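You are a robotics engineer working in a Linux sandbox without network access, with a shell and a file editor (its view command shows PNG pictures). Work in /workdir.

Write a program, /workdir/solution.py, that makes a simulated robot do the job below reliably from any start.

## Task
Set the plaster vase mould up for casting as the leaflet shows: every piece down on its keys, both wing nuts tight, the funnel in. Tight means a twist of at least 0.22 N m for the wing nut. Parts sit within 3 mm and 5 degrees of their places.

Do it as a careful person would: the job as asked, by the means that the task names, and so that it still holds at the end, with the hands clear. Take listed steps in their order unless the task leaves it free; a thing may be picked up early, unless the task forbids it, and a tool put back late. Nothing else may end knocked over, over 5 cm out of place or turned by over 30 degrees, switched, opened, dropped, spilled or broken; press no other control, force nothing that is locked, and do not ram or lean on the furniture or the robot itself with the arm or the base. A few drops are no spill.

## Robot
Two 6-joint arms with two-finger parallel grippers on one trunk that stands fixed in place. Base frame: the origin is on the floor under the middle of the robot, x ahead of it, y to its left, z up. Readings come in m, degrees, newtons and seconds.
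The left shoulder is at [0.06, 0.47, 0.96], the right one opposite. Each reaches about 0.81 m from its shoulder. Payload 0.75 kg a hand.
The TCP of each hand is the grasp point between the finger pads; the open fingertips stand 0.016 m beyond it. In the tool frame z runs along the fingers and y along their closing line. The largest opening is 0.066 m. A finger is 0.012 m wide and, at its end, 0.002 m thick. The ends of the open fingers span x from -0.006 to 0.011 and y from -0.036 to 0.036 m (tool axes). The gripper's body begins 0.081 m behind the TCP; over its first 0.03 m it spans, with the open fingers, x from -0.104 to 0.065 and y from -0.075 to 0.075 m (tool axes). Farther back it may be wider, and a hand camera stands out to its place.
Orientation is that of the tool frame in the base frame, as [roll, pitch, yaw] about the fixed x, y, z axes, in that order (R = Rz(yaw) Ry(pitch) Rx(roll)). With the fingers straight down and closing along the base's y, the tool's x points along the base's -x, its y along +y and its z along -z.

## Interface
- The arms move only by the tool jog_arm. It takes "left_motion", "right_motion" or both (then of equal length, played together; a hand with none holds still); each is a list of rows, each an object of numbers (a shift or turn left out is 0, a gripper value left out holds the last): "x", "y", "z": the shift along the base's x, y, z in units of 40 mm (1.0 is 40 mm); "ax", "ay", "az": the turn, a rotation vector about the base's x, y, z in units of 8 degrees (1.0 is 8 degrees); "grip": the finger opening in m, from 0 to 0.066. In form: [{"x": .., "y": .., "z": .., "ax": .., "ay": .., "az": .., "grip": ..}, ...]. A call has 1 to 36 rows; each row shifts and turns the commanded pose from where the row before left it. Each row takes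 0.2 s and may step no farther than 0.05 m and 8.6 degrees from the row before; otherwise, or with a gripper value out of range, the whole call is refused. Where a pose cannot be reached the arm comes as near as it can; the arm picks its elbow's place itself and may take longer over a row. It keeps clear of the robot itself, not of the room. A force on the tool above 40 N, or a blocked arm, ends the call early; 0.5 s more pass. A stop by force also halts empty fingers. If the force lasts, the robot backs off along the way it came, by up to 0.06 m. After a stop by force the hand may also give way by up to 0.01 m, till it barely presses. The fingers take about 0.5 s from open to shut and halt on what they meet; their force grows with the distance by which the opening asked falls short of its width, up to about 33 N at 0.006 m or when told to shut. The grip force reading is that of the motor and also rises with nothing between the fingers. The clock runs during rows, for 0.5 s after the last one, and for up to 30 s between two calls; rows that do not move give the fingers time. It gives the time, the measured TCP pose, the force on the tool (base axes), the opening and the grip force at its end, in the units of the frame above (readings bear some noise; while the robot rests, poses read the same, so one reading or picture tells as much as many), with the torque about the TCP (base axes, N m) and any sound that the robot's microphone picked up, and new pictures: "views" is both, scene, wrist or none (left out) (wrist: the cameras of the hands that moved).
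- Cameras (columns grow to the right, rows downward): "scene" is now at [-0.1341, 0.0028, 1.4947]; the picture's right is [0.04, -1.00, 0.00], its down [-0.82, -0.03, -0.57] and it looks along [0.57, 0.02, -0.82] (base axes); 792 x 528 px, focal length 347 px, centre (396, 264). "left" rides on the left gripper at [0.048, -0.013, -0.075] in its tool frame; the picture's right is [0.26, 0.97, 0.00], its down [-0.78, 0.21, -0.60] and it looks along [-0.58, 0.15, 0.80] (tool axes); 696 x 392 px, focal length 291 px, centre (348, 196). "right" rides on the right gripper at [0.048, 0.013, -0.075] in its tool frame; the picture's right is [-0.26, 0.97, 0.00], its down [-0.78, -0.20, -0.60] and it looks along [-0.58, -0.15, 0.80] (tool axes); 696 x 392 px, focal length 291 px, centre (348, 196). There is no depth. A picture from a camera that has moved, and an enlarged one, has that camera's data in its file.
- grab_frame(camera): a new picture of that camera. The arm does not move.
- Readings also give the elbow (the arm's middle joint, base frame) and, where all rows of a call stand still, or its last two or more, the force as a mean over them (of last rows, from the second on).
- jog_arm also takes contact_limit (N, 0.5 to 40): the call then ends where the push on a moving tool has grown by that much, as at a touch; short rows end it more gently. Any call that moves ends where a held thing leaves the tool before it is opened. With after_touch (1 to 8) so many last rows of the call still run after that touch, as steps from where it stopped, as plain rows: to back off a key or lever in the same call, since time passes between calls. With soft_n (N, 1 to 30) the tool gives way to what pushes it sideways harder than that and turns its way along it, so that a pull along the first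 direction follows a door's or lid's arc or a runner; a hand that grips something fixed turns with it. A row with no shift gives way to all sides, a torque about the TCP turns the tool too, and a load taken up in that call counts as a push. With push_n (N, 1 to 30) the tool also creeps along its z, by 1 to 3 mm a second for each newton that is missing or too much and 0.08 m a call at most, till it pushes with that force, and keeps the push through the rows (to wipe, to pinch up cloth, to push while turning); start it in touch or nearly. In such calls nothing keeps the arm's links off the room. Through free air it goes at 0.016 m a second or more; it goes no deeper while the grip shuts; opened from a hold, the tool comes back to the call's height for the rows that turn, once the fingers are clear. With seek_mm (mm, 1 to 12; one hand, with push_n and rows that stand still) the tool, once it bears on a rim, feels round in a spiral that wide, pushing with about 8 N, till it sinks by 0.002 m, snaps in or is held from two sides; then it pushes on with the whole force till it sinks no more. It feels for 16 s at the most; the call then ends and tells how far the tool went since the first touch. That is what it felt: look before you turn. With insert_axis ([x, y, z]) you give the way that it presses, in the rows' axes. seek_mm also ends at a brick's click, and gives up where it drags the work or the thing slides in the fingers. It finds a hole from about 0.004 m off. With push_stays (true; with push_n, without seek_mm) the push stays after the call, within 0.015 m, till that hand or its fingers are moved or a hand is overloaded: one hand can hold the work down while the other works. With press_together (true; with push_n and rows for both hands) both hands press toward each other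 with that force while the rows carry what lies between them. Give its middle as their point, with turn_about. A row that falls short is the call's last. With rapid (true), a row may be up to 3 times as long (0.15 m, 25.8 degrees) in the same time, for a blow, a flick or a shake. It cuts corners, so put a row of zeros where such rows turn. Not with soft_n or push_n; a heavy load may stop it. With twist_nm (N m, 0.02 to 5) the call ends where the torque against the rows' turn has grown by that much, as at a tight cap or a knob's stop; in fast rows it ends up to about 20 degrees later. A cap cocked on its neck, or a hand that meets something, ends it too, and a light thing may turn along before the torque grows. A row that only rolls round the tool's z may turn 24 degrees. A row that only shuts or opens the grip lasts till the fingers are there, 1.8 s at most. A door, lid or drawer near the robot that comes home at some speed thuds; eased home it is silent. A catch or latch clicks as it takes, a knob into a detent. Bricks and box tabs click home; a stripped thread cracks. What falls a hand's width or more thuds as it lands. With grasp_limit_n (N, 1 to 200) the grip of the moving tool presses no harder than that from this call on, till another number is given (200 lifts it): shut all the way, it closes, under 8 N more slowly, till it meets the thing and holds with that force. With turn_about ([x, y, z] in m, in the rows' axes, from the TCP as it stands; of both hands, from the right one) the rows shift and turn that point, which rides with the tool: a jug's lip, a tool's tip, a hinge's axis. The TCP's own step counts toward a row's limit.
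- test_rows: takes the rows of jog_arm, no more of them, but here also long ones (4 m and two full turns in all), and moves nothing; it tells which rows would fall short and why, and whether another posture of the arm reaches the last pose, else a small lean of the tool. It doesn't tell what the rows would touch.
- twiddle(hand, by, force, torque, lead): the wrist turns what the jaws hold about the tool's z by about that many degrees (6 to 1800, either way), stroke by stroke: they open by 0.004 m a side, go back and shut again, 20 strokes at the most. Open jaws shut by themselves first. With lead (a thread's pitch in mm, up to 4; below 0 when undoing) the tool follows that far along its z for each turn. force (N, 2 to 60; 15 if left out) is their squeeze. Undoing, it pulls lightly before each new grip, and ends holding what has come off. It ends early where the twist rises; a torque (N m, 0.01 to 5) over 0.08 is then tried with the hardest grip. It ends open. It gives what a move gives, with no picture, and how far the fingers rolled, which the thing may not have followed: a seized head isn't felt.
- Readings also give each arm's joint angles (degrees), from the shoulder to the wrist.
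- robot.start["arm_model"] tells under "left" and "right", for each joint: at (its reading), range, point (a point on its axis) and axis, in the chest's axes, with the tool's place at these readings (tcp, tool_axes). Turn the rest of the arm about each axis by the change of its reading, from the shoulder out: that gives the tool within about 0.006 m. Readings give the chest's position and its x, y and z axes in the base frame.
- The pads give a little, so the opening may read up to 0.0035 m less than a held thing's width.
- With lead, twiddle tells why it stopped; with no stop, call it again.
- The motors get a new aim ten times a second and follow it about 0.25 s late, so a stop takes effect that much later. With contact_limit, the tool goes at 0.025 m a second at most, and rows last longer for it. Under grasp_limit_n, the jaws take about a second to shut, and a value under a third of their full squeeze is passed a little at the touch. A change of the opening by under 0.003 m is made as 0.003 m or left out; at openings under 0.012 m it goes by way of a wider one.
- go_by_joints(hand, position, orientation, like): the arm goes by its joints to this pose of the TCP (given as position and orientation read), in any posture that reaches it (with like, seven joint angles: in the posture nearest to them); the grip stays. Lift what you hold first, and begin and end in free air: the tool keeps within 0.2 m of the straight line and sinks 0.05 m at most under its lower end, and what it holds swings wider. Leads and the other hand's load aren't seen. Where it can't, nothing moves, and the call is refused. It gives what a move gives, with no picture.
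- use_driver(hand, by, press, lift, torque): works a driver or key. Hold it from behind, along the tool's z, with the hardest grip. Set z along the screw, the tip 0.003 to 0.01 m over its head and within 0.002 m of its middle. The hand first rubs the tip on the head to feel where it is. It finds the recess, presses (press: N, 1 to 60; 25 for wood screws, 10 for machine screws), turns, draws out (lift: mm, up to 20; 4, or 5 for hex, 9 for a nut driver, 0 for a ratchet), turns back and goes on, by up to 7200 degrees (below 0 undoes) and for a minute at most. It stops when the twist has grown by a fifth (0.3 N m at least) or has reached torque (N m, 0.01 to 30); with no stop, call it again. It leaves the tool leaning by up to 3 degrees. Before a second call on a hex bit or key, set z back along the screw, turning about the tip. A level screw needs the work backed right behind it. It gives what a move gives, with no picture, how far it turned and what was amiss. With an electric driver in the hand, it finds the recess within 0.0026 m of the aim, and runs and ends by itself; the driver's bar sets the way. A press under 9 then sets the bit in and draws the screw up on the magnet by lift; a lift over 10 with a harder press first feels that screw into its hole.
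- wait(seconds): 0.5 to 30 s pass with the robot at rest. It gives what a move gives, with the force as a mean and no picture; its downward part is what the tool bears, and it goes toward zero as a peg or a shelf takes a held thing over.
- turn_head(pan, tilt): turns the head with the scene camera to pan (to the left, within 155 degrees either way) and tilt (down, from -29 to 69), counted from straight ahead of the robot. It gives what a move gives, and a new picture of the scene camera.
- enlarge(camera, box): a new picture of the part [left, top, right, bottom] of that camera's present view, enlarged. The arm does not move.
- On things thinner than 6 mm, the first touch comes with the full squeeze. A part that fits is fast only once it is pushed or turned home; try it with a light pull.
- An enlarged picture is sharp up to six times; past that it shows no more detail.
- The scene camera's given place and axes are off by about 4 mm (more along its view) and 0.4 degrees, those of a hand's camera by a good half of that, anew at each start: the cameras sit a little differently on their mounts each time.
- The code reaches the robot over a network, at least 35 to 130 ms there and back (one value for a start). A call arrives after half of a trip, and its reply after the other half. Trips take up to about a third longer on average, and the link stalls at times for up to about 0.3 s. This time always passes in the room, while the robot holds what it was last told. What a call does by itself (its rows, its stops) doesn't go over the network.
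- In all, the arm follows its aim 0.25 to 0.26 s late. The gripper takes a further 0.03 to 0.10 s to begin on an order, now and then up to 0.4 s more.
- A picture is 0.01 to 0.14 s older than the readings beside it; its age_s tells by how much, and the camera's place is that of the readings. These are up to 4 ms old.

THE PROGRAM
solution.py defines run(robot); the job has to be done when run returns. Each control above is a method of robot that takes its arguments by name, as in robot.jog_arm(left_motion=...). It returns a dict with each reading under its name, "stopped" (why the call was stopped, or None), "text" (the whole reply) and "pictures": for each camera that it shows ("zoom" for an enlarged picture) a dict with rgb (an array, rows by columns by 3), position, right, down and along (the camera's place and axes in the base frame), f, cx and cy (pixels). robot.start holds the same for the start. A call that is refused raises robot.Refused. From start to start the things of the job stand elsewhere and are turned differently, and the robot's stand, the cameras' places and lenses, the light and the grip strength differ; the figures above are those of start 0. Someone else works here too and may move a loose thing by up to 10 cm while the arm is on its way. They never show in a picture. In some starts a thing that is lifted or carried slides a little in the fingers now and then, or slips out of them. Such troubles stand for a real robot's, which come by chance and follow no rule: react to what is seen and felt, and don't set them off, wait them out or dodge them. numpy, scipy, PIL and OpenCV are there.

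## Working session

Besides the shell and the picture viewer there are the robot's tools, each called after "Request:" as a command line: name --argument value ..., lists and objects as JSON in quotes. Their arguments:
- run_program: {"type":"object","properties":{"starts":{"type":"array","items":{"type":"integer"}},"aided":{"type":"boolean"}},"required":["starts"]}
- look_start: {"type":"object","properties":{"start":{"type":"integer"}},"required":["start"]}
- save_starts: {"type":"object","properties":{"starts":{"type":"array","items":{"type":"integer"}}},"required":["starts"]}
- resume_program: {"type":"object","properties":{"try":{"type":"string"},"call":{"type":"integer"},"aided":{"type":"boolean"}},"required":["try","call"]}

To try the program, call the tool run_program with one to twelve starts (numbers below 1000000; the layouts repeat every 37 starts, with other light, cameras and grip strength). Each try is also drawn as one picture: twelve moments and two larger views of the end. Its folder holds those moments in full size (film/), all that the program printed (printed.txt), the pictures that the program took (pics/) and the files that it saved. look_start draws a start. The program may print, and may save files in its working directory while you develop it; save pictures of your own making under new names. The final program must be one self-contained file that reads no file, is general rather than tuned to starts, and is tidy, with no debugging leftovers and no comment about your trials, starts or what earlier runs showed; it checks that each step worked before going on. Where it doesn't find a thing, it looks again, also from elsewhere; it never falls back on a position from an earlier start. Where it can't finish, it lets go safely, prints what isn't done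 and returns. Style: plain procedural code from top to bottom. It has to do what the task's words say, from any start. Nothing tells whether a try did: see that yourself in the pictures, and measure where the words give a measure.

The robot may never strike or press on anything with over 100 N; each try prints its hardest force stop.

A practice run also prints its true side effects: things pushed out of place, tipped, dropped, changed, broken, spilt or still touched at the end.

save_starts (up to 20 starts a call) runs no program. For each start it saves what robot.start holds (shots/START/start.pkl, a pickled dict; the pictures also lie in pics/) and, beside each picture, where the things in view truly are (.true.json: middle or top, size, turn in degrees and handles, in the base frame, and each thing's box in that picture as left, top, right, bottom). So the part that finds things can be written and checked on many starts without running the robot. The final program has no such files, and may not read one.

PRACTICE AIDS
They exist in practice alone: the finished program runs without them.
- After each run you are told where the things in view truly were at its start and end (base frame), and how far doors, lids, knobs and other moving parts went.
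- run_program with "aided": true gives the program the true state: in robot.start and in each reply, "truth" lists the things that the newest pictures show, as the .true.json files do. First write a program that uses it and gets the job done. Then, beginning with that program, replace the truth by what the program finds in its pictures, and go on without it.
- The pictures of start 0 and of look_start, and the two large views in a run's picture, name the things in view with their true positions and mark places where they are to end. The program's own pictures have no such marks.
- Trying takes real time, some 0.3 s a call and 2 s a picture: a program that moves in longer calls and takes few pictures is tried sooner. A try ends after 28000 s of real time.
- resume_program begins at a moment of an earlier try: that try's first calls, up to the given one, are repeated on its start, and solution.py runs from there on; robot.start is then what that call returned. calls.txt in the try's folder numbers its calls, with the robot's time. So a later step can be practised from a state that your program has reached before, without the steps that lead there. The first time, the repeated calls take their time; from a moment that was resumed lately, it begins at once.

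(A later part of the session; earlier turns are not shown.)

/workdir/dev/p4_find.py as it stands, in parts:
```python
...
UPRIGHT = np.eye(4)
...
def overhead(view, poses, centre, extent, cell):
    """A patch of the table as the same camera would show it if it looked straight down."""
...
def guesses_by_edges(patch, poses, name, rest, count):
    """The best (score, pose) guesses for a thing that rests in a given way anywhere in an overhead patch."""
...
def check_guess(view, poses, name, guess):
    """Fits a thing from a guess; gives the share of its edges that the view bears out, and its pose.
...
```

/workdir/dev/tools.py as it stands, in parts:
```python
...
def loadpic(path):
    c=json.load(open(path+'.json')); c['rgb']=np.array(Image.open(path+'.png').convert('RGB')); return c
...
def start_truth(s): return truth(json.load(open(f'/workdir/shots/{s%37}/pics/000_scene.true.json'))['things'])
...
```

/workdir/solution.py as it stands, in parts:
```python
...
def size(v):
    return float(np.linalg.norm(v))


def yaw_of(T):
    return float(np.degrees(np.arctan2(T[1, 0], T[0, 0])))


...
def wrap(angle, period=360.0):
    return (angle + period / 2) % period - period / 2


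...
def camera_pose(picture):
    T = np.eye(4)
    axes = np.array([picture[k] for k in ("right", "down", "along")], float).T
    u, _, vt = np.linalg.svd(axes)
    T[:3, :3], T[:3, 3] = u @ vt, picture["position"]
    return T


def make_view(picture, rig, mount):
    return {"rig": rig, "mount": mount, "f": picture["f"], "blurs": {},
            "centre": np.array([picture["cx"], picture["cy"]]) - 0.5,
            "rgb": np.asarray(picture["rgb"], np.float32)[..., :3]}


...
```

```bash
cd /workdir/dev; cat p6_look.py; cat p9_run.py
```

```text
# ---------------------------------------------------------------- looking

HAND_SLACK, KNOWN = (8, 8, 5, 5, 5, 5), (2, 2, 0.3, 0.2, 0.2, 1)
KEYED, PERCHED, THREADED = (2, 2, 0.05, 0.05, 0.05, 2), (2, 2, 1, 2, 2, 3), (0.5, 0.5, 3, 1, 1, 10)
HAND_REACH, ASTRAY = (8, 8, 6, 4, 4, 4), (12, 12, 12, 8, 8, 12)
FINE = (1.5, 1.0, 0.6, 0.4, 0.25)
def keep_sight(job, kind, arm, *args):  # DBG
    import pickle  # DBG
    if hasattr(job.robot, "calls"): pickle.dump((kind, job.poses, arm, args), open(f"s{SHOWN[0] + 1:03d}_{job.robot.calls}.pkl", "wb"))  # DBG


def scene_view(job, points):
    """An enlarged picture of these points from the head."""
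    pixels = project(job.whole, job.poses["head"], points)[0]
    middle, span = (pixels.min(axis=0) + pixels.max(axis=0)) / 2, np.ptp(pixels, axis=0)
    frame = np.array(job.whole["rgb"].shape[1::-1])
    reach = frame / 2 * np.clip((span / frame).max(), 1 / 6, 1)
    middle = np.clip(middle, reach, frame - reach)
    reply = job.robot.enlarge(camera="scene", box=np.r_[middle - reach, middle + reach].astype(int).tolist())
    return make_view(reply["pictures"]["zoom"], "head", np.eye(4))


def wrist_picture(job, arm):
    picture = job.robot.grab_frame(camera=arm.name)["pictures"][arm.name]
    arm.read = camera_pose(picture) @ inv(arm.told_mount)
    arm.angles = solve_joints(arm, arm.read, arm.angles, False)
    return picture


def mean_share(support):
    shares, counts = np.array(support).reshape(-1, 2).T
    return float(shares @ counts / (counts.sum() + 10))


def borne_out(links, support, mover):
    """The share of edges that the pictures bear out, in those links that change as the mover moves."""
    views = {}
    for (view, name), entry in zip(links, support):
        if (view["rig"] == mover) != (name == mover):
            views.setdefault(id(view), []).append(entry)
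    counts = [sum(count for _, count in entries) for entries in views.values()]
    return mean_share([(np.dot(*np.transpose(entries)) / max(count, 1), min(count, 200))
                       for entries, count in zip(views.values(), counts)])


def lock_on(links, poses, forms, free, mover, reach, sure=1.0, spreads=(1.8, 1.1, 0.7, 0.45)):
    """Fits from where the mover is thought to be and, unless that gives a sure share, from the places within
    its reach that the views suggest. Gives the best share of edges borne out, and the poses that go with it."""
    def fitted(start):
        trial = poses | {mover: start}
        return borne_out(links, fit(links, trial, forms, free, spreads), mover), trial

    results = [fitted(poses[mover])]
    if results[0][0] < sure:
        results += map(fitted, likely_places(links, poses, forms, mover, reach))
    return max(results, key=lambda result: result[0])


def lock_thing(view, poses, forms, name, slack, reach, sure=0.85):
    """Locks on to one thing in a view, trying a nut at several turns; gives the share and the thing's pose."""
    results = []
    for spin in spins_of(name, poses[name]):
        guess = poses[name] @ flat(0, 0, 0, spin)
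        share, trial = lock_on([(view, name)], poses | {name: guess}, forms, {name: (guess, slack)}, name, reach, sure)
        results.append((share, trial[name]))
        if share > sure:
            break
    return max(results, key=lambda result: result[0])


def find_mount(job, arm):
    """Finds where a hand's camera really sits, from the fingers' edges at two openings."""
    poses, forms, links = {"camera": arm.told_mount}, {}, []
    for opening in (0.025, WIDE):
        set_grip(job, [arm], opening)
        poses[opening], forms[opening] = np.eye(4), gripper(arm.width) | {"solids": []}
        links.insert(0, (make_view(wrist_picture(job, arm), "camera", np.eye(4)), opening))
    free = {"camera": (arm.told_mount, (2.5, 2.5, 2.5, 0.2, 0.2, 0.2))}
    share, poses = lock_on(links, poses, forms, free, "camera", (3, 3, 2, 0.2, 0.2, 0.2), 1, (1.5, 1.0, 0.6, 0.35, 0.2))
    dbg("mount", arm.name, round(share, 2), *((g * k).round(2) for g, k in zip(gap(poses["camera"], arm.told_mount), (1000, 1))))  # DBG
    show(links[0][0], poses, [WIDE], forms, "mount")  # DBG
    arm.mount = poses["camera"] if share > 0.5 else arm.told_mount


def holding(arm):
    return bool(arm.held) and arm.width > max(0.004, width_at(arm.held, arm.hold) - 0.014)


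def check_hold(arm, picture):
    """Finds how the held thing sits in the fingers, as it may have slid, swung or spun; tells whether it is there."""
    name = arm.held
    links, forms = [(make_view(picture, "hand", arm.mount), name)], {"hand": gripper(arm.width), name: FORMS[name]}
    spins = (0, 11, -11, 22, -22) if kind_of(name) == "nut" else [0]
    results = []
    for swing, spin in itertools.product((0, 20, -20), spins):
        guess = PINCH @ pose(turn=(0, swing, 0)) @ inv(arm.hold @ PINCH) @ flat(0, 0, 0, spin)
        results.append(lock_on(links, {"hand": np.eye(4), name: guess}, forms, {name: (guess, (4, 1, 4, 1.5, 6, 1.5))},
                               name, (6, 0.7, 6, 1, 8, 1), 0.85, (1.5, 0.9, 0.5, 0.3)))
        if max(share for share, _ in results) > (0.7 if spin == spins[-1] else 0.84):
            break
    share, poses = max(results, key=lambda result: result[0])
    dbg("   hold", round(share, 2), *((g * k).round(1) for g, k in zip(gap(poses[name], inv(arm.hold)), (1000, 1))))  # DBG
    if share > 0.45:
        arm.hold = inv(poses[name])
    return share > 0.45


def neighbours(job, T):
    return [name for name in FORMS if name in job.poses and (name == "board" or near(job.poses[name], T, 0.25))]


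def mould_anchors(job):
    return ["base"] + [name for name in PARTS if name in job.done]


def take_error(arm, tool, share, telling):
    """Keeps how far the tool truly is from where it reads, if the pictures leave no doubt."""
    error = gap(tool, arm.read)
    dbg("   sight", round(share, 2), (error[0] / MM).round(1), error[1].round(1), "off", ((error[0] - arm.error[0]) / MM).round(1), (error[1] - arm.error[1]).round(1), "L" * int(telling))  # DBG
    sound = share > 0.6 and size(error[0]) < 0.035 and size(error[1]) < 14
    if sound:
        arm.error = error
        if telling:
            learn_error(arm)
    return sound


def take_pose(job, name, T):
    """Keeps a thing's pose as seen; that corrects a nut's count of turns, as it may have slipped in the fingers."""
    if on_rod(job.poses, name):
        job.turned[name] += wrap(yaw_of(job.poses[name]) - yaw_of(T), 180)
    job.poses[name] = T


def sight_thing(job, arm, name, again):
    """Finds where the empty hand truly is, and the thing that it is to grip; tells whether it could."""
    keep_sight(job, "thing", arm, name, again)  # DBG
    view = make_view(wrist_picture(job, arm), "hand", arm.mount)
    poses, forms = job.poses | {"hand": true_pose(arm)}, FORMS | {"hand": gripper(arm.width)}
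    mounted = on_mould(poses, name)
    others = mould_anchors(job) if mounted else neighbours(job, poses["hand"])
    names = [name] + [other for other in others if other != name]
    links, free = [(view, other) for other in names], {"hand": (poses["hand"], HAND_SLACK)}
    _, poses = lock_on(links, poses, forms, free, "hand", HAND_REACH, 0.8 if again else 1)
    slack = THREADED if on_rod(poses, name) else KEYED if name in job.done else PERCHED if mounted else LEVEL
    share, poses[name] = lock_thing(view, poses, forms, name, slack, slack)
    if not again:
        poses[name] = or_tipped(view, poses, forms, name, share)[1]
    free |= {other: (poses[other], KNOWN if other != name else slack) for other in names}
    support = fit(links, poses, forms, free, FINE)
    dbg("   thing", *((g * k).round(1) for g, k in zip(gap(poses[name], job.poses[name]), (1000, 1))), ' '.join(f"{n}:{s:.2f}/{c}" for (v, n), (s, c) in zip(links, support) if c))  # DBG
    show(view, poses, names, forms, "sight")  # DBG
    share = mean_share(support[:1] if again or support[0][1] > 40 else support)
    jumped = again and not mounted and size(gap(poses[name], job.poses[name])[1]) > 7
    if jumped or not take_error(arm, poses["hand"], share, not again and mean_share(support) > 0.75):
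        return False
    take_pose(job, name, poses[name])
    return True


def sight_load(job, arm, anchors, again):
    """Finds where the hand and its load truly are, against the anchors if there are any; tells whether it could."""
    keep_sight(job, "load", arm, anchors, again)  # DBG
    picture, name = wrist_picture(job, arm), arm.held
    if not (holding(arm) and check_hold(arm, picture)):
        return False
    fingers = [planes @ inv(arm.hold) for planes in gripper(arm.width)["solids"]]
    forms = FORMS | {name: FORMS[name] | {"solids": FORMS[name]["solids"] + fingers}}
    poses = job.poses | {name: true_pose(arm) @ inv(arm.hold)}
    view = make_view(picture, name, arm.hold @ arm.mount)
    head = scene_view(job, np.vstack([corners_of(other, poses[other]) for other in anchors[:1] + [name]]))
    others = [other for other in neighbours(job, poses[name]) if other not in anchors + [name]]
    main = [(head, name)] + list(itertools.product((view, head), anchors))
    links = main + [(view, other) for other in others]
    free = {name: (poses[name], HAND_SLACK)}
    if anchors:
        free["head"] = poses["head"], (1.5, 1.5, 1.5, 0.1, 0.1, 0.1)
    _, poses = lock_on(links, poses, forms, free, name, HAND_REACH, 0.8 if again else 1)
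    support = fit(links, poses, forms, free | {other: (poses[other], KNOWN) for other in others}, FINE)
    dbg("   load", ' '.join(f"{'H' if v is head else ''}{n}:{s:.2f}/{c}" for (v, n), (s, c) in zip(links, support) if c and (v is view or n == name)))  # DBG
    show(view, poses, anchors + others + [name], forms, "sight", head)  # DBG
    share = borne_out(links, support, name)
    return take_error(arm, poses[name] @ arm.hold, share, not again and share > 0.75)


def is_seated(poses, name):
    if name not in poses:
        return False
    off = inv(seat_of(poses, name)) @ poses[name]
    yaw = wrap(yaw_of(off), 1 if kind_of(name) == "nut" else FORMS[name]["period"])
    return size(off[:2, 3]) < 0.003 and -0.004 < off[2, 3] < 0.0025 and tilt_of(off) < 3 and abs(yaw) < 3


def on_rod(poses, name):
    """Whether this is a nut that has gone down over its rod."""
    if kind_of(name) != "nut" or name not in poses:
        return False
    off = poses[name][:3, 3] - seat_of(poses, name)[:3, 3]
    return size(off[:2]) < 0.005 and -0.005 < off[2] < 0.013


def check_mould(job):
    """Measures the parts on the base in a close picture; forgets those that aren't there."""
    view, poses = scene_view(job, corners_of("base", job.poses["base"])), dict(job.poses)
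    firm = [name for name in PARTS if name in job.done and kind_of(name) != "nut"]
    links, free = [(view, name) for name in ["base"] + firm], {"head": (poses["head"], (4, 4, 4, 0.4, 0.4, 0.4))}
    fit(links, poses, FORMS, free)
    support = fit(links, poses, FORMS, free | {name: (poses[name], KEYED) for name in firm}, FINE)
    firm = [name for name, (share, count) in zip(firm, support[1:]) if share > 0.5 or count < 20]
    dbg("  firm", ' '.join(f"{n}:{s:.2f}{(gap(poses[n], seat_of(poses, n))[0][:2] / MM).round(1)}" for (_, n), (s, c) in list(zip(links, support))[1:] if s < 0.7 or n in ("top", "bar")))  # DBG
    for name in [name for name in PARTS if on_mould(poses, name)]:
        if name not in firm:
            slack = THREADED if on_rod(poses, name) else PERCHED
            results = [lock_thing(view, poses, FORMS, name, slack, np.maximum(slack, 3))]
            for drop in (0, 0.015, 0.03) if results[0][0] < 0.7 else []:
                lower = poses | {name: raised(poses[name], -drop)}
                results.append(lock_thing(view, lower, FORMS, name, ASTRAY, ASTRAY))
            share, poses[name] = max(results, key=lambda result: result[0] + 0.12 * (result is results[0]))
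            level = seat_of(poses, name)[2, 3]
            if kind_of(name) == "nut" and not on_rod(poses, name) and -0.015 < poses[name][2, 3] - level < 0.004:
                poses[name] = resting_at(level, view, poses, name)
            dbg("  mould", name, round(share, 2), len(results), *((g * k).round(1) for g, k in zip(gap(poses[name], seat_of(poses, name)), (1000, 1))))  # DBG
            if share < 0.5:
                del poses[name], job.poses[name]
            if not on_rod(poses, name):
                job.done, job.tight = job.done - {name}, job.tight - {name}
        if name in poses:
            take_pose(job, name, poses[name])
    show(view, poses, ["base"] + [name for name in PARTS if on_mould(poses, name)], FORMS, "mould")  # DBG


def level_head(poses, views):
    """Refines the height and tilt of the head's camera, by the known things on the table."""
    names = [name for name in poses if name in FORMS]
    free = {name: (poses[name], (10, 10, 0.1, 0.05, 0.05, 6)) for name in names}
    free["head"] = poses["head"], (3, 3, 8, 0.4, 0.4, 0.2)
    links = list(itertools.product(views, names))
    trials = [poses | {"head": raised(poses["head"], height)} for height in (0, -0.008, 0.008)]
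    poses.update(max(trials, key=lambda trial: mean_share(fit(links, trial, FORMS, free, (2.5,) + FINE))))


def survey(job):
    """Finds all things anew with the head's camera, first where they were, then anywhere; gives the missing ones."""
    poses, first, missing = job.poses, "base" not in job.poses, ["base"]
    tiles = {y: scene_view(job, box((0.24, 0.72), (y - 0.25, y + 0.25), [BOARD])) for y in (0.28, 0, -0.28)}
    looks, parts = [(tile, (0.48, y)) for y, tile in tiles.items()], sorted(PARTS, key=lambda n: -FORMS[n]["dims"][1])
    for name in [name for name in ["base"] + parts if name in poses and not on_mould(poses, name)]:
        tile, last = tiles[min(tiles, key=lambda y: abs(y - poses[name][1, 3]))], poses[name]
        checks = [check_guess(tile, poses, name, last @ flat(0, 0, 0, spin))
                  for spin in (spins_of(name, last) if toppled(last) else [0])]
        share, T = max(checks, key=lambda check: (check[0] or 0.0) + 0.04 * (check is checks[0]))
        if share is None or share > enough(name, T, True):
            poses.update(placed(poses, name, T))
            missing = [other for other in missing if other != name]
        elif name != "base":
            del poses[name]
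        if share is not None and share <= enough(name, T, True): dbg("  gone", name, round(share, 2))  # DBG
    missing = find_missing(poses, missing, looks)
    if not missing and any(on_mould(poses, name) for name in PARTS):
        check_mould(job)
    missing += find_missing(poses, [name for name in parts if name not in poses], looks)
    if first:
        level_head(poses, tiles.values())
        missing = find_missing(poses, missing, looks)
    return missing


def search_by_hand(job, arm, missing):
    """Looks for the missing things with a hand's camera, from where it is; gives those that it doesn't find."""
    view = make_view(wrist_picture(job, arm), "hand", arm.mount)
    poses, forms = job.poses | {"hand": true_pose(arm)}, FORMS | {"hand": gripper(arm.width)}
    links = [(view, name) for name in FORMS if name in poses and name not in missing]
    free = {"hand": (poses["hand"], HAND_SLACK)}
    share, poses = lock_on(links, poses, forms, free, "hand", HAND_REACH, 1, (4, 2.5, 1.5, 1))
    show(view, poses, [name for _, name in links], forms, "search")  # DBG
    if take_error(arm, poses["hand"], share, False):
        camera = poses["hand"] @ arm.mount
        middle = camera[:2, 3] + camera[:2, 2] * (BOARD - camera[2, 3]) / camera[2, 2]
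        missing = find_missing(poses, missing, [(view, middle)])
        job.poses.update({name: poses[name] for name in FORMS if name in poses})
    return missing


# ---------------------------------------------------------------- the job

ROUNDS, SETBACKS = 60, 14
HOLES_APART = 0.001  # farther apart than this, the holes of top and bar may jam the funnel
LOOKOUTS = [(0.3, 0.3, 0), (0.46, 0.22, -70), (0.3, 0.1, 0), (0.36, 0.25, 60)]  # x, y and heading, for the left hand


def find_board(job):
    """Turns the head till it shows the ware board; tells whether it does."""
    for pan, tilt in ((0, 52), (0, 45), (12, 56), (-12, 56)):
        picture = job.robot.turn_head(pan=pan, tilt=tilt)["pictures"]["scene"]
        job.whole, job.poses["head"] = make_view(picture, "head", np.eye(4)), camera_pose(picture)
        patch = overhead(job.whole, job.poses, (0.47, 0), (1.0, 1.3), 0.005)
        share, board = search([(job.whole, patch)], job.poses, "board")
        if share > enough("board"):
            job.poses["board"] = board
            return True
    return False


def look_around(job):
    """Finds all things with the hands out of the way, and missing ones with the hands' cameras;
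    notes which parts are in place and gives the things that stay missing."""
    for arm in job.arms:
        park(job, arm)
    missing = survey(job)
    for arm in job.arms:
        if arm.mount is None:
            travel(job, arm, upright(job.poses["board"][:3, 3] + (-0.06, 0.26 * arm.side, 0.16), 0))
            find_mount(job, arm)
            park(job, arm)
    wanted = [name for name in missing if name not in job.sought or name in ["base"] + still_to_do(job)[:1]]
    for arm in job.arms:
        for x, y, heading in LOOKOUTS:
            if set(wanted) & set(missing) and travel(job, arm, upright((x, y * arm.side, 0.99), heading * arm.side)):
                missing = search_by_hand(job, arm, missing)
        park(job, arm)
    job.sought = missing
    for name in PARTS:
        if kind_of(name) != "nut" and "base" not in missing and is_seated(job.poses, name):
            job.poses[name] = flat(*job.poses[name][:2, 3], seat_of(job.poses, name)[2, 3], yaw_of(job.poses[name]))
            job.done.add(name)
    return missing


def clear(job, names, target):
    """Moves the first of these parts for which there is a way, or a neighbour of it, to a better place.
    Tells whether that went as planned, or gives None if there is no way."""
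    for name in names:
        for margin in (ROOMY, TIGHT):
            plan = (toppled(job.poses[name]) and righting_plan(job.arms, job.poses, name)
                    or clearing_plan(job.arms, job.poses, name, target, margin))
            if plan:
                part, (_, arm, hold), goal = plan
                dbg("FERRY", part, arm.name, round(plan[1][0], 1), goal[:2, 3].round(3), goal[2, :3].round(1), "TIGHT" * (margin == TIGHT), job.reply["time_s"])  # DBG
                return pick(job, arm, part, hold) and put_down(job, arm, goal)
            for _, arm, hold in hooks(job.arms, job.poses, name)[:1]:
                dbg("DRAW", name, arm.name, job.reply["time_s"])  # DBG
                return draw_in(job, arm, name, hold)
    return None


def still_to_do(job):
    """The parts that are not in place and the nuts that are not tight, in the leaflet's order."""
    slack = [name for name in ("nut2", "nut1") if name in job.done - job.tight]
    return [name for name in PARTS[:-1] if name not in job.done] + slack + ["funnel"] * ("funnel" not in job.done)


def next_move(job, name):
    """Does the next thing toward seating this part; tells whether it went as planned."""
    poses, arms = job.poses, job.arms
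    if job.jams >= JAMS and job.tight:
        print(f"The funnel jams; slackening {min(job.tight)} to line the holes up afresh.")
        dbg("REDO", ((poses["top"] - poses["bar"])[:2, 3] / MM).round(1), job.reply["time_s"])  # DBG
        return work_nut(job, min(job.tight))
    if job.jams >= JAMS:
        job.jams = job.line_ups = 0
    if on_rod(poses, name):
        if name in job.done and not job.tight and job.line_ups < 3 and top_shift(job)[0] > HOLES_APART:
            for _, arm, hold in workable(poses, "top", poses["top"], all_ways(arms, "top"))[:1]:
                return line_up(job, arm, hold)
        return work_nut(job, name)
    if not job.done:
        if base_margin(arms, poses, poses["base"]) > -0.003:
            job.target = poses["base"]
        elif job.target is None:
            job.target = base_target(arms, poses)
        blockers, stranded = to_clear(arms, poses, job.target)
        cleared = clear(job, itertools.chain(blockers, stranded), job.target)
        if blockers or cleared is not None:
            return bool(cleared)
        if job.target is not poses["base"]:
            plan = rod_plan(arms, poses, job.target)
            dbg("SLIDE", job.target[:2, 3].round(3), round(yaw_of(job.target)), plan and (plan[1][:2, 3].round(3), round(yaw_of(plan[1]))), job.reply["time_s"])  # DBG
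            return bool(plan) and slide_base(job, *plan)
    plan = best_plan(poses, name, poses[name], seating_plans(arms, poses, name))
    if not plan:
        cleared = clear(job, [name], poses["base"])
        plan = cleared is None and best_plan(poses, name, poses[name], seating_plans(arms, poses, name, TIGHT), TIGHT)
        if not plan:
            return bool(cleared)
        dbg("TIGHT")  # DBG
    (_, arm, hold), seat = plan
    dbg("SEAT", name, arm.name, round(plan[0][0], 1), job.reply["time_s"])  # DBG
    if not pick(job, arm, name, hold):
        return False
    if not put_on(job, arm, seat):
        arm.shunned.append((name, hold))
        return False
    release(job, arm)
    poses[name], job.turned[name] = raised(seat, THREAD * (kind_of(name) == "nut")), 0.0
    return True


class Counted:  # DBG
    truths = []  # DBG
    def __init__(self, robot): self.robot, self.calls, self.start, self.Refused = robot, 0, robot.start, robot.Refused  # DBG
    def __getattr__(self, name):  # DBG
        def call(**k):  # DBG
            self.calls += 1; r = getattr(self.robot, name)(**k)  # DBG
            if name == "enlarge": self.truths = self.truths[-3:] + [r.get("truth", [])]  # DBG
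            return r  # DBG
        return call  # DBG
def checkpoint(job, tag):  # DBG
    import pickle  # DBG
    pickle.dump({k: v for k, v in vars(job).items() if k != "robot"} | {"calls": job.robot.calls}, open(f"state_{job.robot.calls}.pkl", "wb")); dbg("CALL", job.robot.calls, tag, job.reply["time_s"])  # DBG
    for t in {str(t["centre"]): t for ts in job.robot.truths[-1:] for t in ts}.values():  # DBG
        kind = {'mould clamp base':'base','white mould foot':'foot','blue mould half':'blue','pink mould half':'pink','yellow mould top':'top','wooden clamp bar':'bar','green slip funnel':'funnel','wing nut':'nut'}.get(t["name"])  # DBG
        if kind:  # DBG
            true = np.r_[t["centre"][:2], t["foot_top_z"][0]]; off = min([T[:3, 3] - true for n, T in job.poses.items() if kind_of(n) == kind] or [np.ones(3)], key=size)  # DBG
            if size(off) > 0.011 or abs(off[2]) > 0.003: dbg("  TRUTH", kind, t["centre"], t["foot_top_z"], t["yaw"], "belief off", (off / MM).round())  # DBG
RESUME = None  # DBG
STOP = "none"  # DBG


def run(robot):
    robot = Counted(robot)  # DBG
    job = SimpleNamespace(robot=robot, arms=[new_arm(robot.start, hand) for hand in ("left", "right")] if not RESUME else [],  # DBG
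                          poses={}, done=set(), tight=set(), turned={"nut1": 0.0, "nut2": 0.0}, idle={"nut1": [], "nut2": []}, target=None, sought=[], line_ups=0, jams=0)  # DBG
    if RESUME: import pickle; vars(job).update(min((pickle.load(open(f"/workdir/runs/{r}.pkl", "rb")) for r in RESUME.split(",")), key=lambda s: abs(s["reply"]["time_s"] - robot.start["time_s"]))); robot.calls = job.calls  # DBG
    #FINAL job = SimpleNamespace(robot=robot, arms=[new_arm(robot.start, hand) for hand in ("left", "right")], poses={},
    #FINAL                       done=set(), tight=set(), turned={"nut1": 0.0, "nut2": 0.0}, idle={"nut1": [], "nut2": []},
    #FINAL                       target=None, sought=[], line_ups=0, jams=0)
    note(job, robot.start)
    for arm in job.arms:
        park(job, arm)
    if "board" not in job.poses and not find_board(job):  # DBG
    #FINAL if not find_board(job):
        print("Not done: the ware board was not found.")
        return
    setbacks = 0
    for turn in range(ROUNDS + 1):
        missing, left = look_around(job), still_to_do(job)
        checkpoint(job, f"{left[:1]} missing {missing}")  # DBG
        if left[:1] == [STOP]: break  # DBG
        if not left or setbacks == SETBACKS or turn == ROUNDS:
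            break
        advanced = False
        with contextlib.suppress(robot.Refused):
            advanced = "base" not in missing and left[0] not in missing and next_move(job, left[0])
        if not advanced:
            print(f"A step toward seating {left[0]} has not worked; looking again.")
            setbacks, job.target = setbacks + 1, None
            dbg("SETBACK", setbacks, left[0], job.reply["time_s"])  # DBG
            for arm in job.arms:
                let_go(job, arm)
    print("Not done: " + ", ".join(left) + "." if left else "The mould is set up.")
    print("setbacks", setbacks, "rounds", turn, "t", job.reply["time_s"])  # DBG
```

```bash
cd /workdir/dev; cat p7_handle.py
```

```text
# ---------------------------------------------------------------- handling

FINGERTIPS = box([3.5], (-30, 30), [15]) * MM
ENTRY = {"bar": ROD_TOP - SEATS["bar"][1], "nut": ROD_TOP - SEATS["nut"][1], "funnel": SPOUT}  # mm over the seat
ENTERED = {"bar": 0.0225, "nut": 0.0105, "funnel": 0.018}  # at these heights a part is surely on its rod or in its hole
GROPING = [(0.6, 0), (1.3, 0), (1.3, 144), (1.3, 288), (1.3, 72), (1.3, 216), (2, 0), (0, 0)]  # next aims: mm, degrees
JAMS = 2  # after so many jams of the funnel, the nuts are slackened and the holes lined up afresh


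def body_of(arm):
    return loaded(arm.width, arm.held, arm.hold) if arm.held else gripper(arm.width)


def room_for(job, arm, floor=BOARD):
    return obstacles(job.poses, floor, arm.held)


def travel(job, arm, goal):
    """Takes the tool up, across at the lowest clear height, and down to a true pose."""
    arm.error = expected_error(arm, posture(arm, goal))
    goal, body = as_read(arm, goal), body_of(arm)
    room, end = room_for(job, arm) if "board" in job.poses else None, posture(arm, goal)
    for height in max(arm.read[2, 3], goal[2, 3]) + np.arange(0, 0.3, 0.02):
        up = straight(arm, arm.angles, raised(arm.read, height - arm.read[2, 3]))
        down = straight(arm, end, raised(goal, height - goal[2, 3]))[::-1] + [end]
        across = swept(arm, up[-1], down[0])
        if not room or all(min(clearance(arm, forward(arm, angles)[0], body, room)) > 0.022 for angles in across):
            break
    return follow(job, [(arm, up + across + down[1:])])


def park(job, arm):
    """Takes a hand out of the head's view, and sets its aim afresh by a move of the joints."""
    if not arm.parked:
        home = upright((0.3, 0.45 * arm.side, 1.0), 0)
        if not (travel(job, arm, home) or travel(job, arm, home)):
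            return
        turn = Rotation.from_matrix(home[:3, :3]).as_euler("xyz", degrees=True)
        with contextlib.suppress(job.robot.Refused):
            note(job, job.robot.go_by_joints(hand=arm.name, position=home[:3, 3].tolist(), orientation=turn.tolist()))
            arm.aim, arm.bias, arm.doubt = home, SAG, 10.0
        arm.parked = True


def come_over(job, arm, goal, hover):
    """Brings the tool over a true pose, high enough to be clear of everything before it has seen where it is."""
    body, room = body_of(arm), room_for(job, arm)
    entry = next((height for height in hover + np.arange(0.012, 0.25, 0.005)
                  if min(clearance(arm, raised(goal, height), body, room)) > 0.02), 0.25)
    return travel(job, arm, raised(goal, entry))


def level_with(arm, goal):
    """The goal, raised to the tool's height."""
    return raised(goal, max(0.0, true_pose(arm)[2, 3] - goal[2, 3]))


def sink_to(job, arm, goal):
    """Lowers the tool through free air to a true pose; gives how far above it the tool stays."""
    for _ in range(3):
        if true_pose(arm)[2, 3] - goal[2, 3] > 0.0015:
            glide(job, arm, goal, 0.004)
    return true_pose(arm)[2, 3] - goal[2, 3]


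def relax(job, arm):
    """Takes the strain off the joints, so that the hand stays put when it lets go."""
    follow(job, [(arm, [arm.angles])], free=False)


def back_off(job, arm, height=0.03):
    return shift_by(job, arm, (0, 0, height), 0.008)


def still_workable(job, arm, name, T, hold):
    return bool(workable(job.poses, name, T, [(0, arm, hold)], 0.0005))


def reach_for(job, arm, name, hold, hover):
    """Brings the fingers down to a hold on a thing, by sight; tells whether they got there."""
    if not come_over(job, arm, job.poses[name] @ hold, hover):
        return False
    if not sight_thing(job, arm, name, False):
        if name != "base" and not on_mould(job.poses, name):
            del job.poses[name]
        return False
    goal = job.poses[name] @ hold
    if not (still_workable(job, arm, name, job.poses[name], hold)
            and glide(job, arm, level_with(arm, goal)) and glide(job, arm, raised(goal, hover))
            and sight_thing(job, arm, name, True) and still_workable(job, arm, name, job.poses[name], hold)):
        return False
    goal = job.poses[name] @ hold
    if not settle(job, arm, raised(goal, hover), FINGERTIPS, 0.0012 if kind_of(name) == "nut" else 0.002):
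        return False
    short = sink_to(job, arm, goal)
    dbg("  reach", name, "short", round(short / MM, 1), (gap(true_pose(arm), goal)[0] / MM).round(1))  # DBG
    if short > 0.004:
        back_off(job, arm)
    return short <= 0.004


def grip(job, arm, name, hold, hover):
    """Shuts the fingers on a thing; tells whether they have it as planned."""
    set_grip(job, [arm], opening_for(name, hold))
    if not reach_for(job, arm, name, hold, hover):
        return False
    set_grip(job, [arm], 0.0, grasp_limit_n=14 if name == "funnel" else 200)
    dbg("  grip", name, "width", arm.width, job.reply[arm.name + "_grasp_force"])  # DBG
    if abs(arm.width - (0.007 if name == "base" else width_at(name, hold))) < 0.005:
        return True
    set_grip(job, [arm], opening_for(name, hold))
    back_off(job, arm)
    return False


def hover_for(poses, name, hold):
    """The height over its hold at which the open fingers are just clear of a part."""
    return corners_of(name, poses[name])[:, 2].max() - (poses[name] @ hold @ PINCH)[2, 3] + 0.013


def pick(job, arm, name, hold):
    """Takes a part up; tells whether it is in the hand."""
    if not grip(job, arm, name, hold, hover_for(job.poses, name, hold)):
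        arm.shunned.append((name, hold))
        return False
    arm.held, arm.hold = name, hold
    return back_off(job, arm) and holding(arm)


def draw_in(job, arm, name, hold):
    """Draws a part toward the shoulder, with the shut fingers in its hole."""
    set_grip(job, [arm], 0.0)
    drawn = reach_for(job, arm, name, hold, hover_for(job.poses, name, hold))
    if drawn:
        way = (arm.shoulder - job.poses[name][:3, 3]) * (1, 1, 0)
        way *= 1 - 0.57 / size(way)
        drawn = shift_by(job, arm, way, 0.004, free=False)
        job.poses[name] = nudged(job.poses[name], way)
        shift_by(job, arm, -0.025 * arm.read[:3, 2], 0.006)
    set_grip(job, [arm], 0.03)
    return drawn


def release(job, arm):
    """Opens the fingers on what they hold and draws them up clear of it."""
    name = arm.held
    relax(job, arm)
    job.poses[name], arm.held = true_pose(arm) @ inv(arm.hold), None
    set_grip(job, [arm], opening_for(name, arm.hold))
    back_off(job, arm)


def underside(arm):
    """Points of the held part's underside, in the tool frame."""
    return carry(inv(arm.hold), FORMS[arm.held]["face"] * (1, 1, 0))


def hover_at(job, arm, T, anchors, slack=0.0012):
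    """Holds the load still at a pose in free air, true to it by sight."""
    return (glide(job, arm, T @ arm.hold) and sight_load(job, arm, anchors, True)
            and settle(job, arm, T @ arm.hold, underside(arm), slack))


def lower_to(job, arm, T, anchors):
    """Lowers the load to a pose, with little force; gives how far over it the load stays, or None if it isn't seen."""
    for past in (0.003, 0.006):
        glide(job, arm, raised(T @ arm.hold, -past), 0.004, free=False)
        if not sight_load(job, arm, anchors, True):
            return None
        over = carry(true_pose(arm) - T @ arm.hold, underside(arm))[:, 2].max()
        dbg("  lower over", round(over / MM, 1), *((g * k).round(1) for g, k in zip(gap(true_pose(arm) @ inv(arm.hold), T), (1000, 1))))  # DBG
        if not 0.002 < over < 0.0042:
            break
    return over


def put_down(job, arm, goal):
    """Stands the held part on the board: gently by sight, and by feel where that leaves a doubt."""
    name = arm.held
    if not come_over(job, arm, goal @ arm.hold, 0.012):
        return False
    sight_load(job, arm, [], False)
    if not (holding(arm) and glide(job, arm, level_with(arm, goal @ arm.hold))):
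        return False
    hover_at(job, arm, raised(goal, 0.012), [], 0.003)
    if not near(true_pose(arm), goal @ arm.hold, 0.03):
        back_off(job, arm)
        return False
    over = lower_to(job, arm, goal, [])
    if not holding(arm):
        return False
    for past in (0.008, 0.016, 0.024) if over is None or over > 0.002 else []:
        glide(job, arm, raised(goal @ arm.hold, -past), 0.004, free=False)
        dbg("  put down short", (gap(true_pose(arm), goal @ arm.hold)[0] / MM).round(1))  # DBG
        if gap(true_pose(arm), goal @ arm.hold)[0][2] + past > 0.0045:
            break
    release(job, arm)
    job.poses[name] = nudged(goal, (job.poses[name] - goal)[:3, 3] * (1, 1, 0))
    return True


def stand_back(job, arm, skip):
    """Stands the held part where it came from, or on a free spot past so many; tipped, if it has swung
    too far in the fingers to be set down level."""
    name, pinch = arm.held, arm.hold @ PINCH
    spots = [T for _, T in sorted(free_spots(job.poses, name), key=lambda spot: spot[0])]
    spots = [job.poses[name]] * (not on_mould(job.poses, name)) + spots
    for tip, spot in itertools.product((0, 15, -15, 30, -30), spots[skip:]):
        goal = spot @ pinch @ pose(turn=(0, tip, 0)) @ inv(pinch)
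        goal = raised(goal, floor_of(name, spot) - floor_of(name, goal))
        if workable(job.poses, name, goal, [(0, arm, arm.hold)], 0.003):
            dbg("PUT BACK", name, tip, goal[:2, 3].round(3), job.reply["time_s"])  # DBG
            if put_down(job, arm, goal):
                job.poses[name] = nudged(spot, (job.poses[name] - goal)[:3, 3])
            return


def let_go(job, arm):
    """After a step that went wrong: stands a held part back on the board, or notes that it has left the hand."""
    for skip in (0, 20, 40):
        if holding(arm):
            stand_back(job, arm, skip)
    if holding(arm):
        shift_by(job, arm, (0, 0, BOARD - 0.005 - floor_of(arm.held, true_pose(arm) @ inv(arm.hold))), free=False)
        release(job, arm)
    if arm.held:
        name, last, arm.held = arm.held, true_pose(arm) @ inv(arm.hold), None
        print(f"{name} has left the hand.")
        dbg("LOST", name, last[:3, 3], arm.width, job.reply["time_s"])  # DBG
        if overlap(footprint(name, last), footprint("base", job.poses["base"], -0.02)):
            job.poses[name] = raised(last, min(0.0, seat_of(job.poses, name)[2, 3] + 0.03 - last[2, 3]))
        set_grip(job, [arm], WIDE)


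def put_on(job, arm, seat):
    """Lowers the held part on to its keys, or over the rods, or into its hole. A second half comes down
    well aside of the first and then moves in. A funnel that jams is let go of, as it may then drop in by itself."""
    name, kind, anchors = arm.held, kind_of(arm.held), mould_anchors(job)
    beside = kind in ("blue", "pink") and kind in map(kind_of, job.done)
    goal, aside = (seat @ pose((shift * beside, 0, 0)) for shift in (0.001, 0.007))
    height = ENTRY.get(kind, KEY_HEIGHT) * MM + 0.006
    if not (come_over(job, arm, aside @ arm.hold, FORMS[name]["dims"][2] if beside else height)
            and sight_load(job, arm, anchors, False)):
        return False
    if beside and not (glide(job, arm, level_with(arm, aside @ arm.hold))
                       and hover_at(job, arm, raised(aside, height), anchors, 0.003)):
        return False
    aim, drift = goal, np.zeros(3)
    for radius, angle in GROPING:
        if not (still_workable(job, arm, name, aim, arm.hold) and glide(job, arm, level_with(arm, aim @ arm.hold))):
            return False
        if hover_at(job, arm, raised(aim, height), anchors):
            over = lower_to(job, arm, raised(aim, ENTERED.get(kind, 0.0)), anchors)
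            if over is not None and over <= 0.002:
                if kind in ("bar", "funnel"):
                    over = lower_to(job, arm, goal, anchors)
                jammed = kind == "funnel" and over is not None and over > 0.006
                job.jams += jammed
                return holding(arm) and not (jammed and job.jams == JAMS)
        drift += (true_pose(arm) @ inv(arm.hold) - aim)[:3, 3] * (1, 1, 0)
        aim = nudged(goal, -radius * MM * carry(flat(0, 0, 0, angle), drift) / (size(drift) + 1e-9))
        back_off(job, arm, max(0.0, goal[2, 3] + height - carry(true_pose(arm), underside(arm))[:, 2].min()))
        if not sight_load(job, arm, anchors, True):
            return False
    return False


def top_shift(job):
    """How far the top's hole is from the bar's, as that will lie under tight nuts, and the shift that closes the gap.
    Work on the nuts draws the bar toward the robot; it also rides along with the top, as far as its play goes."""
    base = job.poses["base"] @ flat(0, 0, 0, 180 * (job.poses["base"][0, 1] < 0))
    top, bar = (carry(inv(base), job.poses[name][:3, 3]) / MM for name in ("top", "bar"))
    lengthwise, across = np.clip(2 * bar[0] - top[0], -0.7, 0.7) - top[0], np.clip(bar[1] - 0.5, -1.7, -0.5) - top[1]
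    give = (1 + job.line_ups / 2) * (across < -0.3)
    return size((bar[0] - top[0], across)) * MM, base[:3, :2] @ (lengthwise, across - give) * MM


def push_to(job, arm, goal):
    """Presses the tool on to a true pose against friction, by aiming ever farther beyond it."""
    aim = goal
    for _ in range(6):
        glide(job, arm, aim, 0.003, free=False)
        miss = gap(goal, true_pose(arm))[0]
        dbg("   push", (miss / MM).round(1), ((aim - goal)[:3, 3] / MM).round(1))  # DBG
        if size(miss[:2]) < 0.0007:
            break
        aim = nudged(aim, miss.clip(-0.0015, 0.0015) * (1.3, 1.3, 0.5))


def line_up(job, arm, hold):
    """Shifts the top on its keys, under the loose bar, so that the funnel will pass both holes."""
    shift = top_shift(job)[1]
    job.line_ups += 1
    dbg("LINE UP", arm.name, round(top_shift(job)[0] / MM, 1), (shift / MM).round(1), job.reply["time_s"])  # DBG
    if not grip(job, arm, "top", hold, hover_for(job.poses, "top", hold)):
        return False
    across = job.poses["top"][:3, 1]
    pushed = across * (across @ ((true_pose(arm) - job.poses["top"] @ hold) @ PINCH)[:3, 3])
    dbg("  pushed", (pushed / MM).round(1))  # DBG
    push_to(job, arm, nudged(true_pose(arm), shift - pushed))
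    relax(job, arm)
    set_grip(job, [arm], WIDE)
    return back_off(job, arm)


def slide_base(job, ways, goal):
    """Draws the base to a goal with a hand on each rod. The shoulders give way, so they are led by their lag."""
    gripped = [arm for _, arm, hold in ways if grip(job, arm, "base", hold, 0.01)]
    if len(gripped) == 2:
        start, paths = job.poses["base"], []
        shift, turn = gap(goal, start)
        shares = eased(int(max(size(shift) / 0.006, size(turn) / 2)) + 1)
        for arm in gripped:
            hold, path = inv(start) @ true_pose(arm), [arm.angles]
            for share in shares:
                tool = nudged(start, share * shift, share * turn) @ hold
                path.append(solve_joints(arm, as_read(arm, tool), path[-1]))
            paths.append((arm, path))
        ends = [path[-1] for _, path in paths]
        for _ in range(3):
            ran = follow(job, paths, free=False)
            lags = [(end - arm.angles) * np.eye(6)[0] for arm, end in zip(gripped, ends)]
            dbg("  slid", [(end - arm.angles).round(1).tolist() for arm, end in zip(gripped, ends)])  # DBG
            if not ran or np.abs(lags).max() < 0.4:
                break
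            paths = [(arm, list(path[-1] + np.outer(eased(4), lag.clip(-2.5, 2.5))))
                     for (arm, path), lag in zip(paths, lags)]
        follow(job, [(arm, [arm.angles]) for arm in gripped], free=False)
        job.poses["base"] = goal
    if gripped:
        set_grip(job, gripped, 0.05)
    return len(gripped) == 2
```

```bash
cd /workdir; cat dev/tools.py | head -60; ls runs/034_start104/pics/*.png | sed 's#.*/##' | sort -n | head -20 | tr '\n' ' '; echo;  ls runs/032_start30/pics/*.png | sed 's#.*/##' | sort -n | head -20 | tr '\n' ' '; head -20 runs/034_start104/calls.txt | cut -c1-150; cat /tmp/fs.py /tmp/fp.py
```

```text
import sys,json,pickle,glob,time
sys.path.insert(0,'/workdir/dev')
from sheet import sheet
from PIL import Image
for _f in sorted(glob.glob('/workdir/dev/p[0-9]_*.py')): exec(compile(open(_f).read(),_f,'exec'))
np.set_printoptions(precision=4,suppress=True,linewidth=170)
def loadpic(path):
    c=json.load(open(path+'.json')); c['rgb']=np.array(Image.open(path+'.png').convert('RGB')); return c
def overlay(view,poses,names,forms,scale=1):
    im=cv2.resize(view['rgb'],None,fx=scale,fy=scale,interpolation=cv2.INTER_CUBIC).clip(0,255).astype('uint8')
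    for n in names:
        own,px,nr,d=visible_edges(view,poses,n,forms)
        for p in px: cv2.circle(im,tuple(((p+.5)*scale*16-8).astype(int)),12,(255,0,0),-1,cv2.LINE_AA,4)
    return im
def tpose(t):
    return flat(t['centre'][0],t['centre'][1],t['foot_top_z'][0],t['yaw'])
KIND={'mould clamp base':'base','white mould foot':'foot','blue mould half':'blue','pink mould half':'pink','yellow mould top':'top','wooden clamp bar':'bar','green slip funnel':'funnel','wing nut':'nut','mould ware board':'board'}
def truth(things):
    P={}
    for t in things:
        k=KIND.get(t['name'])
        if k is None: continue
        if k in('blue','pink','nut'): k+='2' if k+'1' in P else '1'
        P[k]=tpose(t)
    return P
def start_truth(s): return truth(json.load(open(f'/workdir/shots/{s%37}/pics/000_scene.true.json'))['things'])
def read_pose(r,h):
    T=np.eye(4); T[:3,:3]=Rotation.from_euler('xyz',r[h+'_orientation'],degrees=True).as_matrix(); T[:3,3]=r[h+'_position']; return T
def plan_view(P,title='',extra=()):
    im=np.full((330,620,3),255,'uint8'); px=lambda p:(int(310-p[1]*600),int(330-(p[0]-.18)*600))
    for n,T in list(P.items())+list(extra):
        k=n.rstrip('12*')
        if k not in SHAPES: continue
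        d=SHAPES[k]['dims']/2
        c=carry(T,np.array([[1,1,0],[1,-1,0],[-1,-1,0],[-1,1,0]])*d)
        col=(255,0,0) if n.endswith('*') else {'blue':(0,0,255),'pink':(255,0,255),'top':(200,200,0),'funnel':(0,160,0),'bar':(140,70,0),'board':(255,170,0)}.get(k,(0,0,0))
        cv2.polylines(im,[np.array([px(p) for p in c])],True,col,1,cv2.LINE_AA)
        if k in('blue','pink'):
            c=carry(T,[[0,0,0],[.028,0,0]]); cv2.line(im,px(c[0]),px(c[1]),(255,0,0))
        if k=='board': cv2.circle(im,px(carry(T,[.2,0,0])),9,col)
    for y in(.47,-.47): cv2.circle(im,px((.06,y)),int(.59*600),(180,180,180))
    cv2.putText(im,title,(5,15),0,.5,(0,0,0)); return im
def grid(ims,cols,path):
    h=max(i.shape[0] for i in ims); w=max(i.shape[1] for i in ims)
    out=np.zeros((h*((len(ims)+cols-1)//cols),w*cols,3),'uint8')
    for k,i in enumerate(ims): out[k//cols*h:k//cols*h+i.shape[0],k%cols*w:k%cols*w+i.shape[1]]=i
    Image.fromarray(out).save(path)
def dbg(*a): DBG.append(' '.join(str(x) for x in a))
def show(*a,**k): pass
def keep_sight(*a): pass
class Replay:
    def __init__(self,run,call):
        self.dir=f'/workdir/runs/{run}/pics/'; self.call=call
        self.first=int(open(f'/workdir/runs/{run}/first').read()) if glob.glob(f'/workdir/runs/{run}/first') else 0
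    def pic(self,cam):
        self.call+=1; return loadpic(self.dir+f'{self.call-self.first:03d}_{cam}')
    def grab_frame(self,camera): return {'pictures':{camera:self.pic(camera)}}
    def enlarge(self,camera,box): return {'pictures':{'zoom':self.pic('zoom')}}
def load_sight(run,f,done):
    kind,poses,arm,args=pickle.load(open(f,'rb')); call=int(f[:-4].split('_')[-1])
000_left.png 000_right.png 000_scene.png 007_scene.png 008_zoom.png 009_zoom.png 010_zoom.png 014_left.png 016_left.png 023_right.png 025_right.png 034_right.png 038_right.png 046_right.png 047_zoom.png 050_right.png 051_zoom.png 054_right.png 055_zoom.png 063_zoom.png 
000_left.png 000_right.png 000_scene.png 007_scene.png 008_zoom.png 009_zoom.png 010_zoom.png 014_left.png 016_left.png 023_right.png 025_right.png 030_left.png 033_left.png 041_left.png 044_left.png 052_right.png 055_right.png 070_zoom.png 071_zoom.png 072_zoom.png 1 6.4 s jog_arm
2 7.2 s go_by_joints
3 13.7 s jog_arm
4 14.5 s go_by_joints
5 15.7 s turn_head
6 16.4 s enlarge
7 16.5 s enlarge
8 16.6 s enlarge
9 35.9 s jog_arm
10 37.3 s jog_arm
11 37.4 s grab_frame
12 38.8 s jog_arm
13 38.9 s grab_frame
14 44.3 s jog_arm
15 45.2 s go_by_joints
16 50.8 s jog_arm
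17 52.2 s jog_arm
18 52.3 s grab_frame
19 53.8 s jog_arm
20 53.9 s grab_frame
import sys; runs=sys.argv[1:]; sys.argv=sys.argv[:1]
exec(open('/workdir/dev/t_tip.py').read().split("if __name__")[0])
import re
ol=level_head
def level_head(poses,views):
    b=poses['head'].copy(); ol(poses,views); H.append(((poses['head']-b)[2,3]*1000).round(1))
for run in runs:
    H=[]; DBG.clear(); job,miss,t=first_survey(run); s=int(run.split('start')[1]); TP=start_truth(s%37); off=(job.poses['board']-TP['board'])[:2,3]
    o=[]
    for n,T in job.poses.items():
        if n in PARTS+['base']:
            d=min((T[:2,3]-U[:2,3]-off for m,U in TP.items() if kind_of(m)==kind_of(n)),key=size)
            if size(d)>.004 or tilt_of(T)>1 or floor_of(n,T)<.757: o.append(f"{n} d{(d*1000).round()} tilt {tilt_of(T):.0f} floor {floor_of(n,T):.3f}")
    print(run,miss,round(t),'s',[float(h) for h in H],' '.join(re.sub(r' *search (\w+) ([\d.]+).*',r'\1:\2',d) for d in DBG if 'search' in d and 'None' not in d),o,flush=True)
import sys; runs=sys.argv[1:]; sys.argv=sys.argv[:1]
exec(open('/workdir/dev/t_tip.py').read().split("if __name__")[0])
keep={}
_fm=find_missing
def find_missing(poses,missing,looks): keep['looks']=looks; return _fm(poses,missing,looks)
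FORMS['nut3']=FORMS['nut1']
_k=kind_of
def kind_of(n): return n.rstrip('123')
for run in runs:
    job,miss,t=first_survey(run); poses=job.poses
    patches=[(v,overhead(v,poses,m,(.5,.5),.001)) for v,m in keep['looks']]
    o=[]
    for rest in [UPRIGHT]+lying('nut3'):
        sh,T=search(patches,poses,'nut3',rest); o.append(f"{sh:.2f}@{T[:2,3].round(2)}")
    own=[]
    for n in ('nut1','nut2'):
        if n in poses:
            P={k:v for k,v in poses.items() if k!=n}
            own.append([round(search(patches,P,n,rest)[0],2) for rest in [UPRIGHT]+lying(n)])
    print(run,miss,o,own,[n for n in poses if n in PARTS and toppled(poses[n])],flush=True)
```

```bash
cd /workdir/dev; cat > /tmp/fb.py <<'E'
import sys; runs=sys.argv[1:]; sys.argv=sys.argv[:1]
exec(open('/workdir/dev/tools.py').read())
for run in runs:
    d=f'/workdir/runs/{run}/'
    pics=sorted((p[:-4] for p in glob.glob(d+'pics/*_scene.png')),key=lambda p:int(os.path.basename(p).split('_')[0]))
    pic=loadpic(pics[1]); whole=make_view(pic,'head',np.eye(4)); P={'head':camera_pose(pic)}
    patch=overhead(whole,P,(0.47,0),(1.0,1.3),0.005)
    G=guesses_by_edges(patch,P,'board',UPRIGHT,4)
    TP=start_truth(int(run.split('start')[1])%37)
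    o=[]
    for v,T in G:
        sh,U=check_guess(whole,P,'board',T); o.append(f"v{v:.3f} s{sh and round(sh,2)} d{size((U-TP['board'])[:2,3])*1000:.0f} y{wrap(yaw_of(U)-yaw_of(TP['board'])):.0f}")
    print(run,len(pics),o,flush=True)
E
sed -i '1a import os' /tmp/fb.py; python3 /tmp/fb.py 034_start104 034_start141 034_start106 032_start30 032_start24; diff <(sed -n '/^def search(/,/^def find_missing/p' p4_find.py) <(sed -n '/^def search(/,/^def find_missing/p' ../dev_bak10/p4_find.py); grep -n "count = guesses_by_edges" ../solution.py
```

```text
034_start104 2 ['v0.761 s0.82 d10 y-0', 'v0.575 s0.62 d40 y180', 'v0.567 s0.61 d49 y180', 'v0.556 s0.64 d150 y180']
034_start141 2 ['v0.772 s0.84 d12 y-0', 'v0.579 s0.66 d20 y180', 'v0.575 s0.62 d67 y180', 'v0.565 s0.65 d63 y-0']
034_start106 2 ['v0.804 s0.7 d9 y-0', 'v0.622 s0.56 d24 y180', 'v0.610 s0.56 d38 y180', 'v0.597 s0.55 d71 y180']
032_start30 2 ['v0.742 s0.77 d13 y0', 'v0.568 s0.76 d28 y0', 'v0.565 s0.67 d20 y-180', 'v0.558 s0.64 d61 y0']
032_start24 2 ['v0.570 s0.78 d11 y-1', 'v0.487 s0.81 d39 y-1', 'v0.455 s0.8 d115 y179', 'v0.436 s0.53 d152 y176']
4c4
<     guess, count = guesses_by_edges, {"nut": 16, "board": 1}.get(kind_of(name), 6)
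---
>     guess, count = guesses_by_edges, 16 if kind_of(name) == "nut" else 6
10,11c10,11
< 
<     def vacant(T):
---
>     checks = []
>     for _, T, view in sorted(guesses, key=lambda guess: -guess[0]):
13,19c13,16
<         return ((behind[0] < 0.06 or abs(behind[1]) > 0.3)
<                 and not any(overlap(footprint(name, T, -0.005), place) for place in taken))
< 
<     best = [(view, T) for _, T, view in sorted(guesses, key=lambda guess: -guess[0]) if vacant(T)][:count]
<     checks = [check_guess(view, poses, name, T) for view, T in best]
<     share, T = max((check for check in checks if check[0] and vacant(check[1])), key=lambda check: check[0],
<                    default=(0.0, rest))
---
>         if ((behind[0] < 0.06 or abs(behind[1]) > 0.3) and len(checks) < count
>                 and not any(overlap(footprint(name, T, -0.005), place) for place in taken)):
>             checks.append(check_guess(view, poses, name, T))
>     share, T = max(checks, key=lambda check: check[0] or 0.0, default=(None, None))
21c18
<     return share, T
---
>     return (share, T) if share else (0.0, rest)
892:    guess, count = guesses_by_edges, {"nut": 16, "board": 1}.get(kind_of(name), 6)
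```

```bash
cd /workdir/dev; time python3 /tmp/r30.py 034_start104 11.25 2>&1 | tail -30
```

```text
Traceback (most recent call last):
  File "/tmp/r30.py", line 3, in <module>
    job,miss,t=first_survey(run); P={k:v for k,v in job.poses.items() if k!='head'}; pickle.dump(P,open('/tmp/P30.pkl','wb'))
               ~~~~~~~~~~~~^^^^^
  File "<string>", line 9, in first_survey
  File "/workdir/dev/p9_run.py", line 13, in find_board
    picture = job.robot.turn_head(pan=pan, tilt=tilt)["pictures"]["scene"]
              ~~~~~~~~~~~~~~~~~~~^^^^^^^^^^^^^^^^^^^^
  File "<string>", line 8, in turn_head
IndexError: pop from empty list
real	0m0.654s
user	0m0.527s
sys	0m0.091s
```

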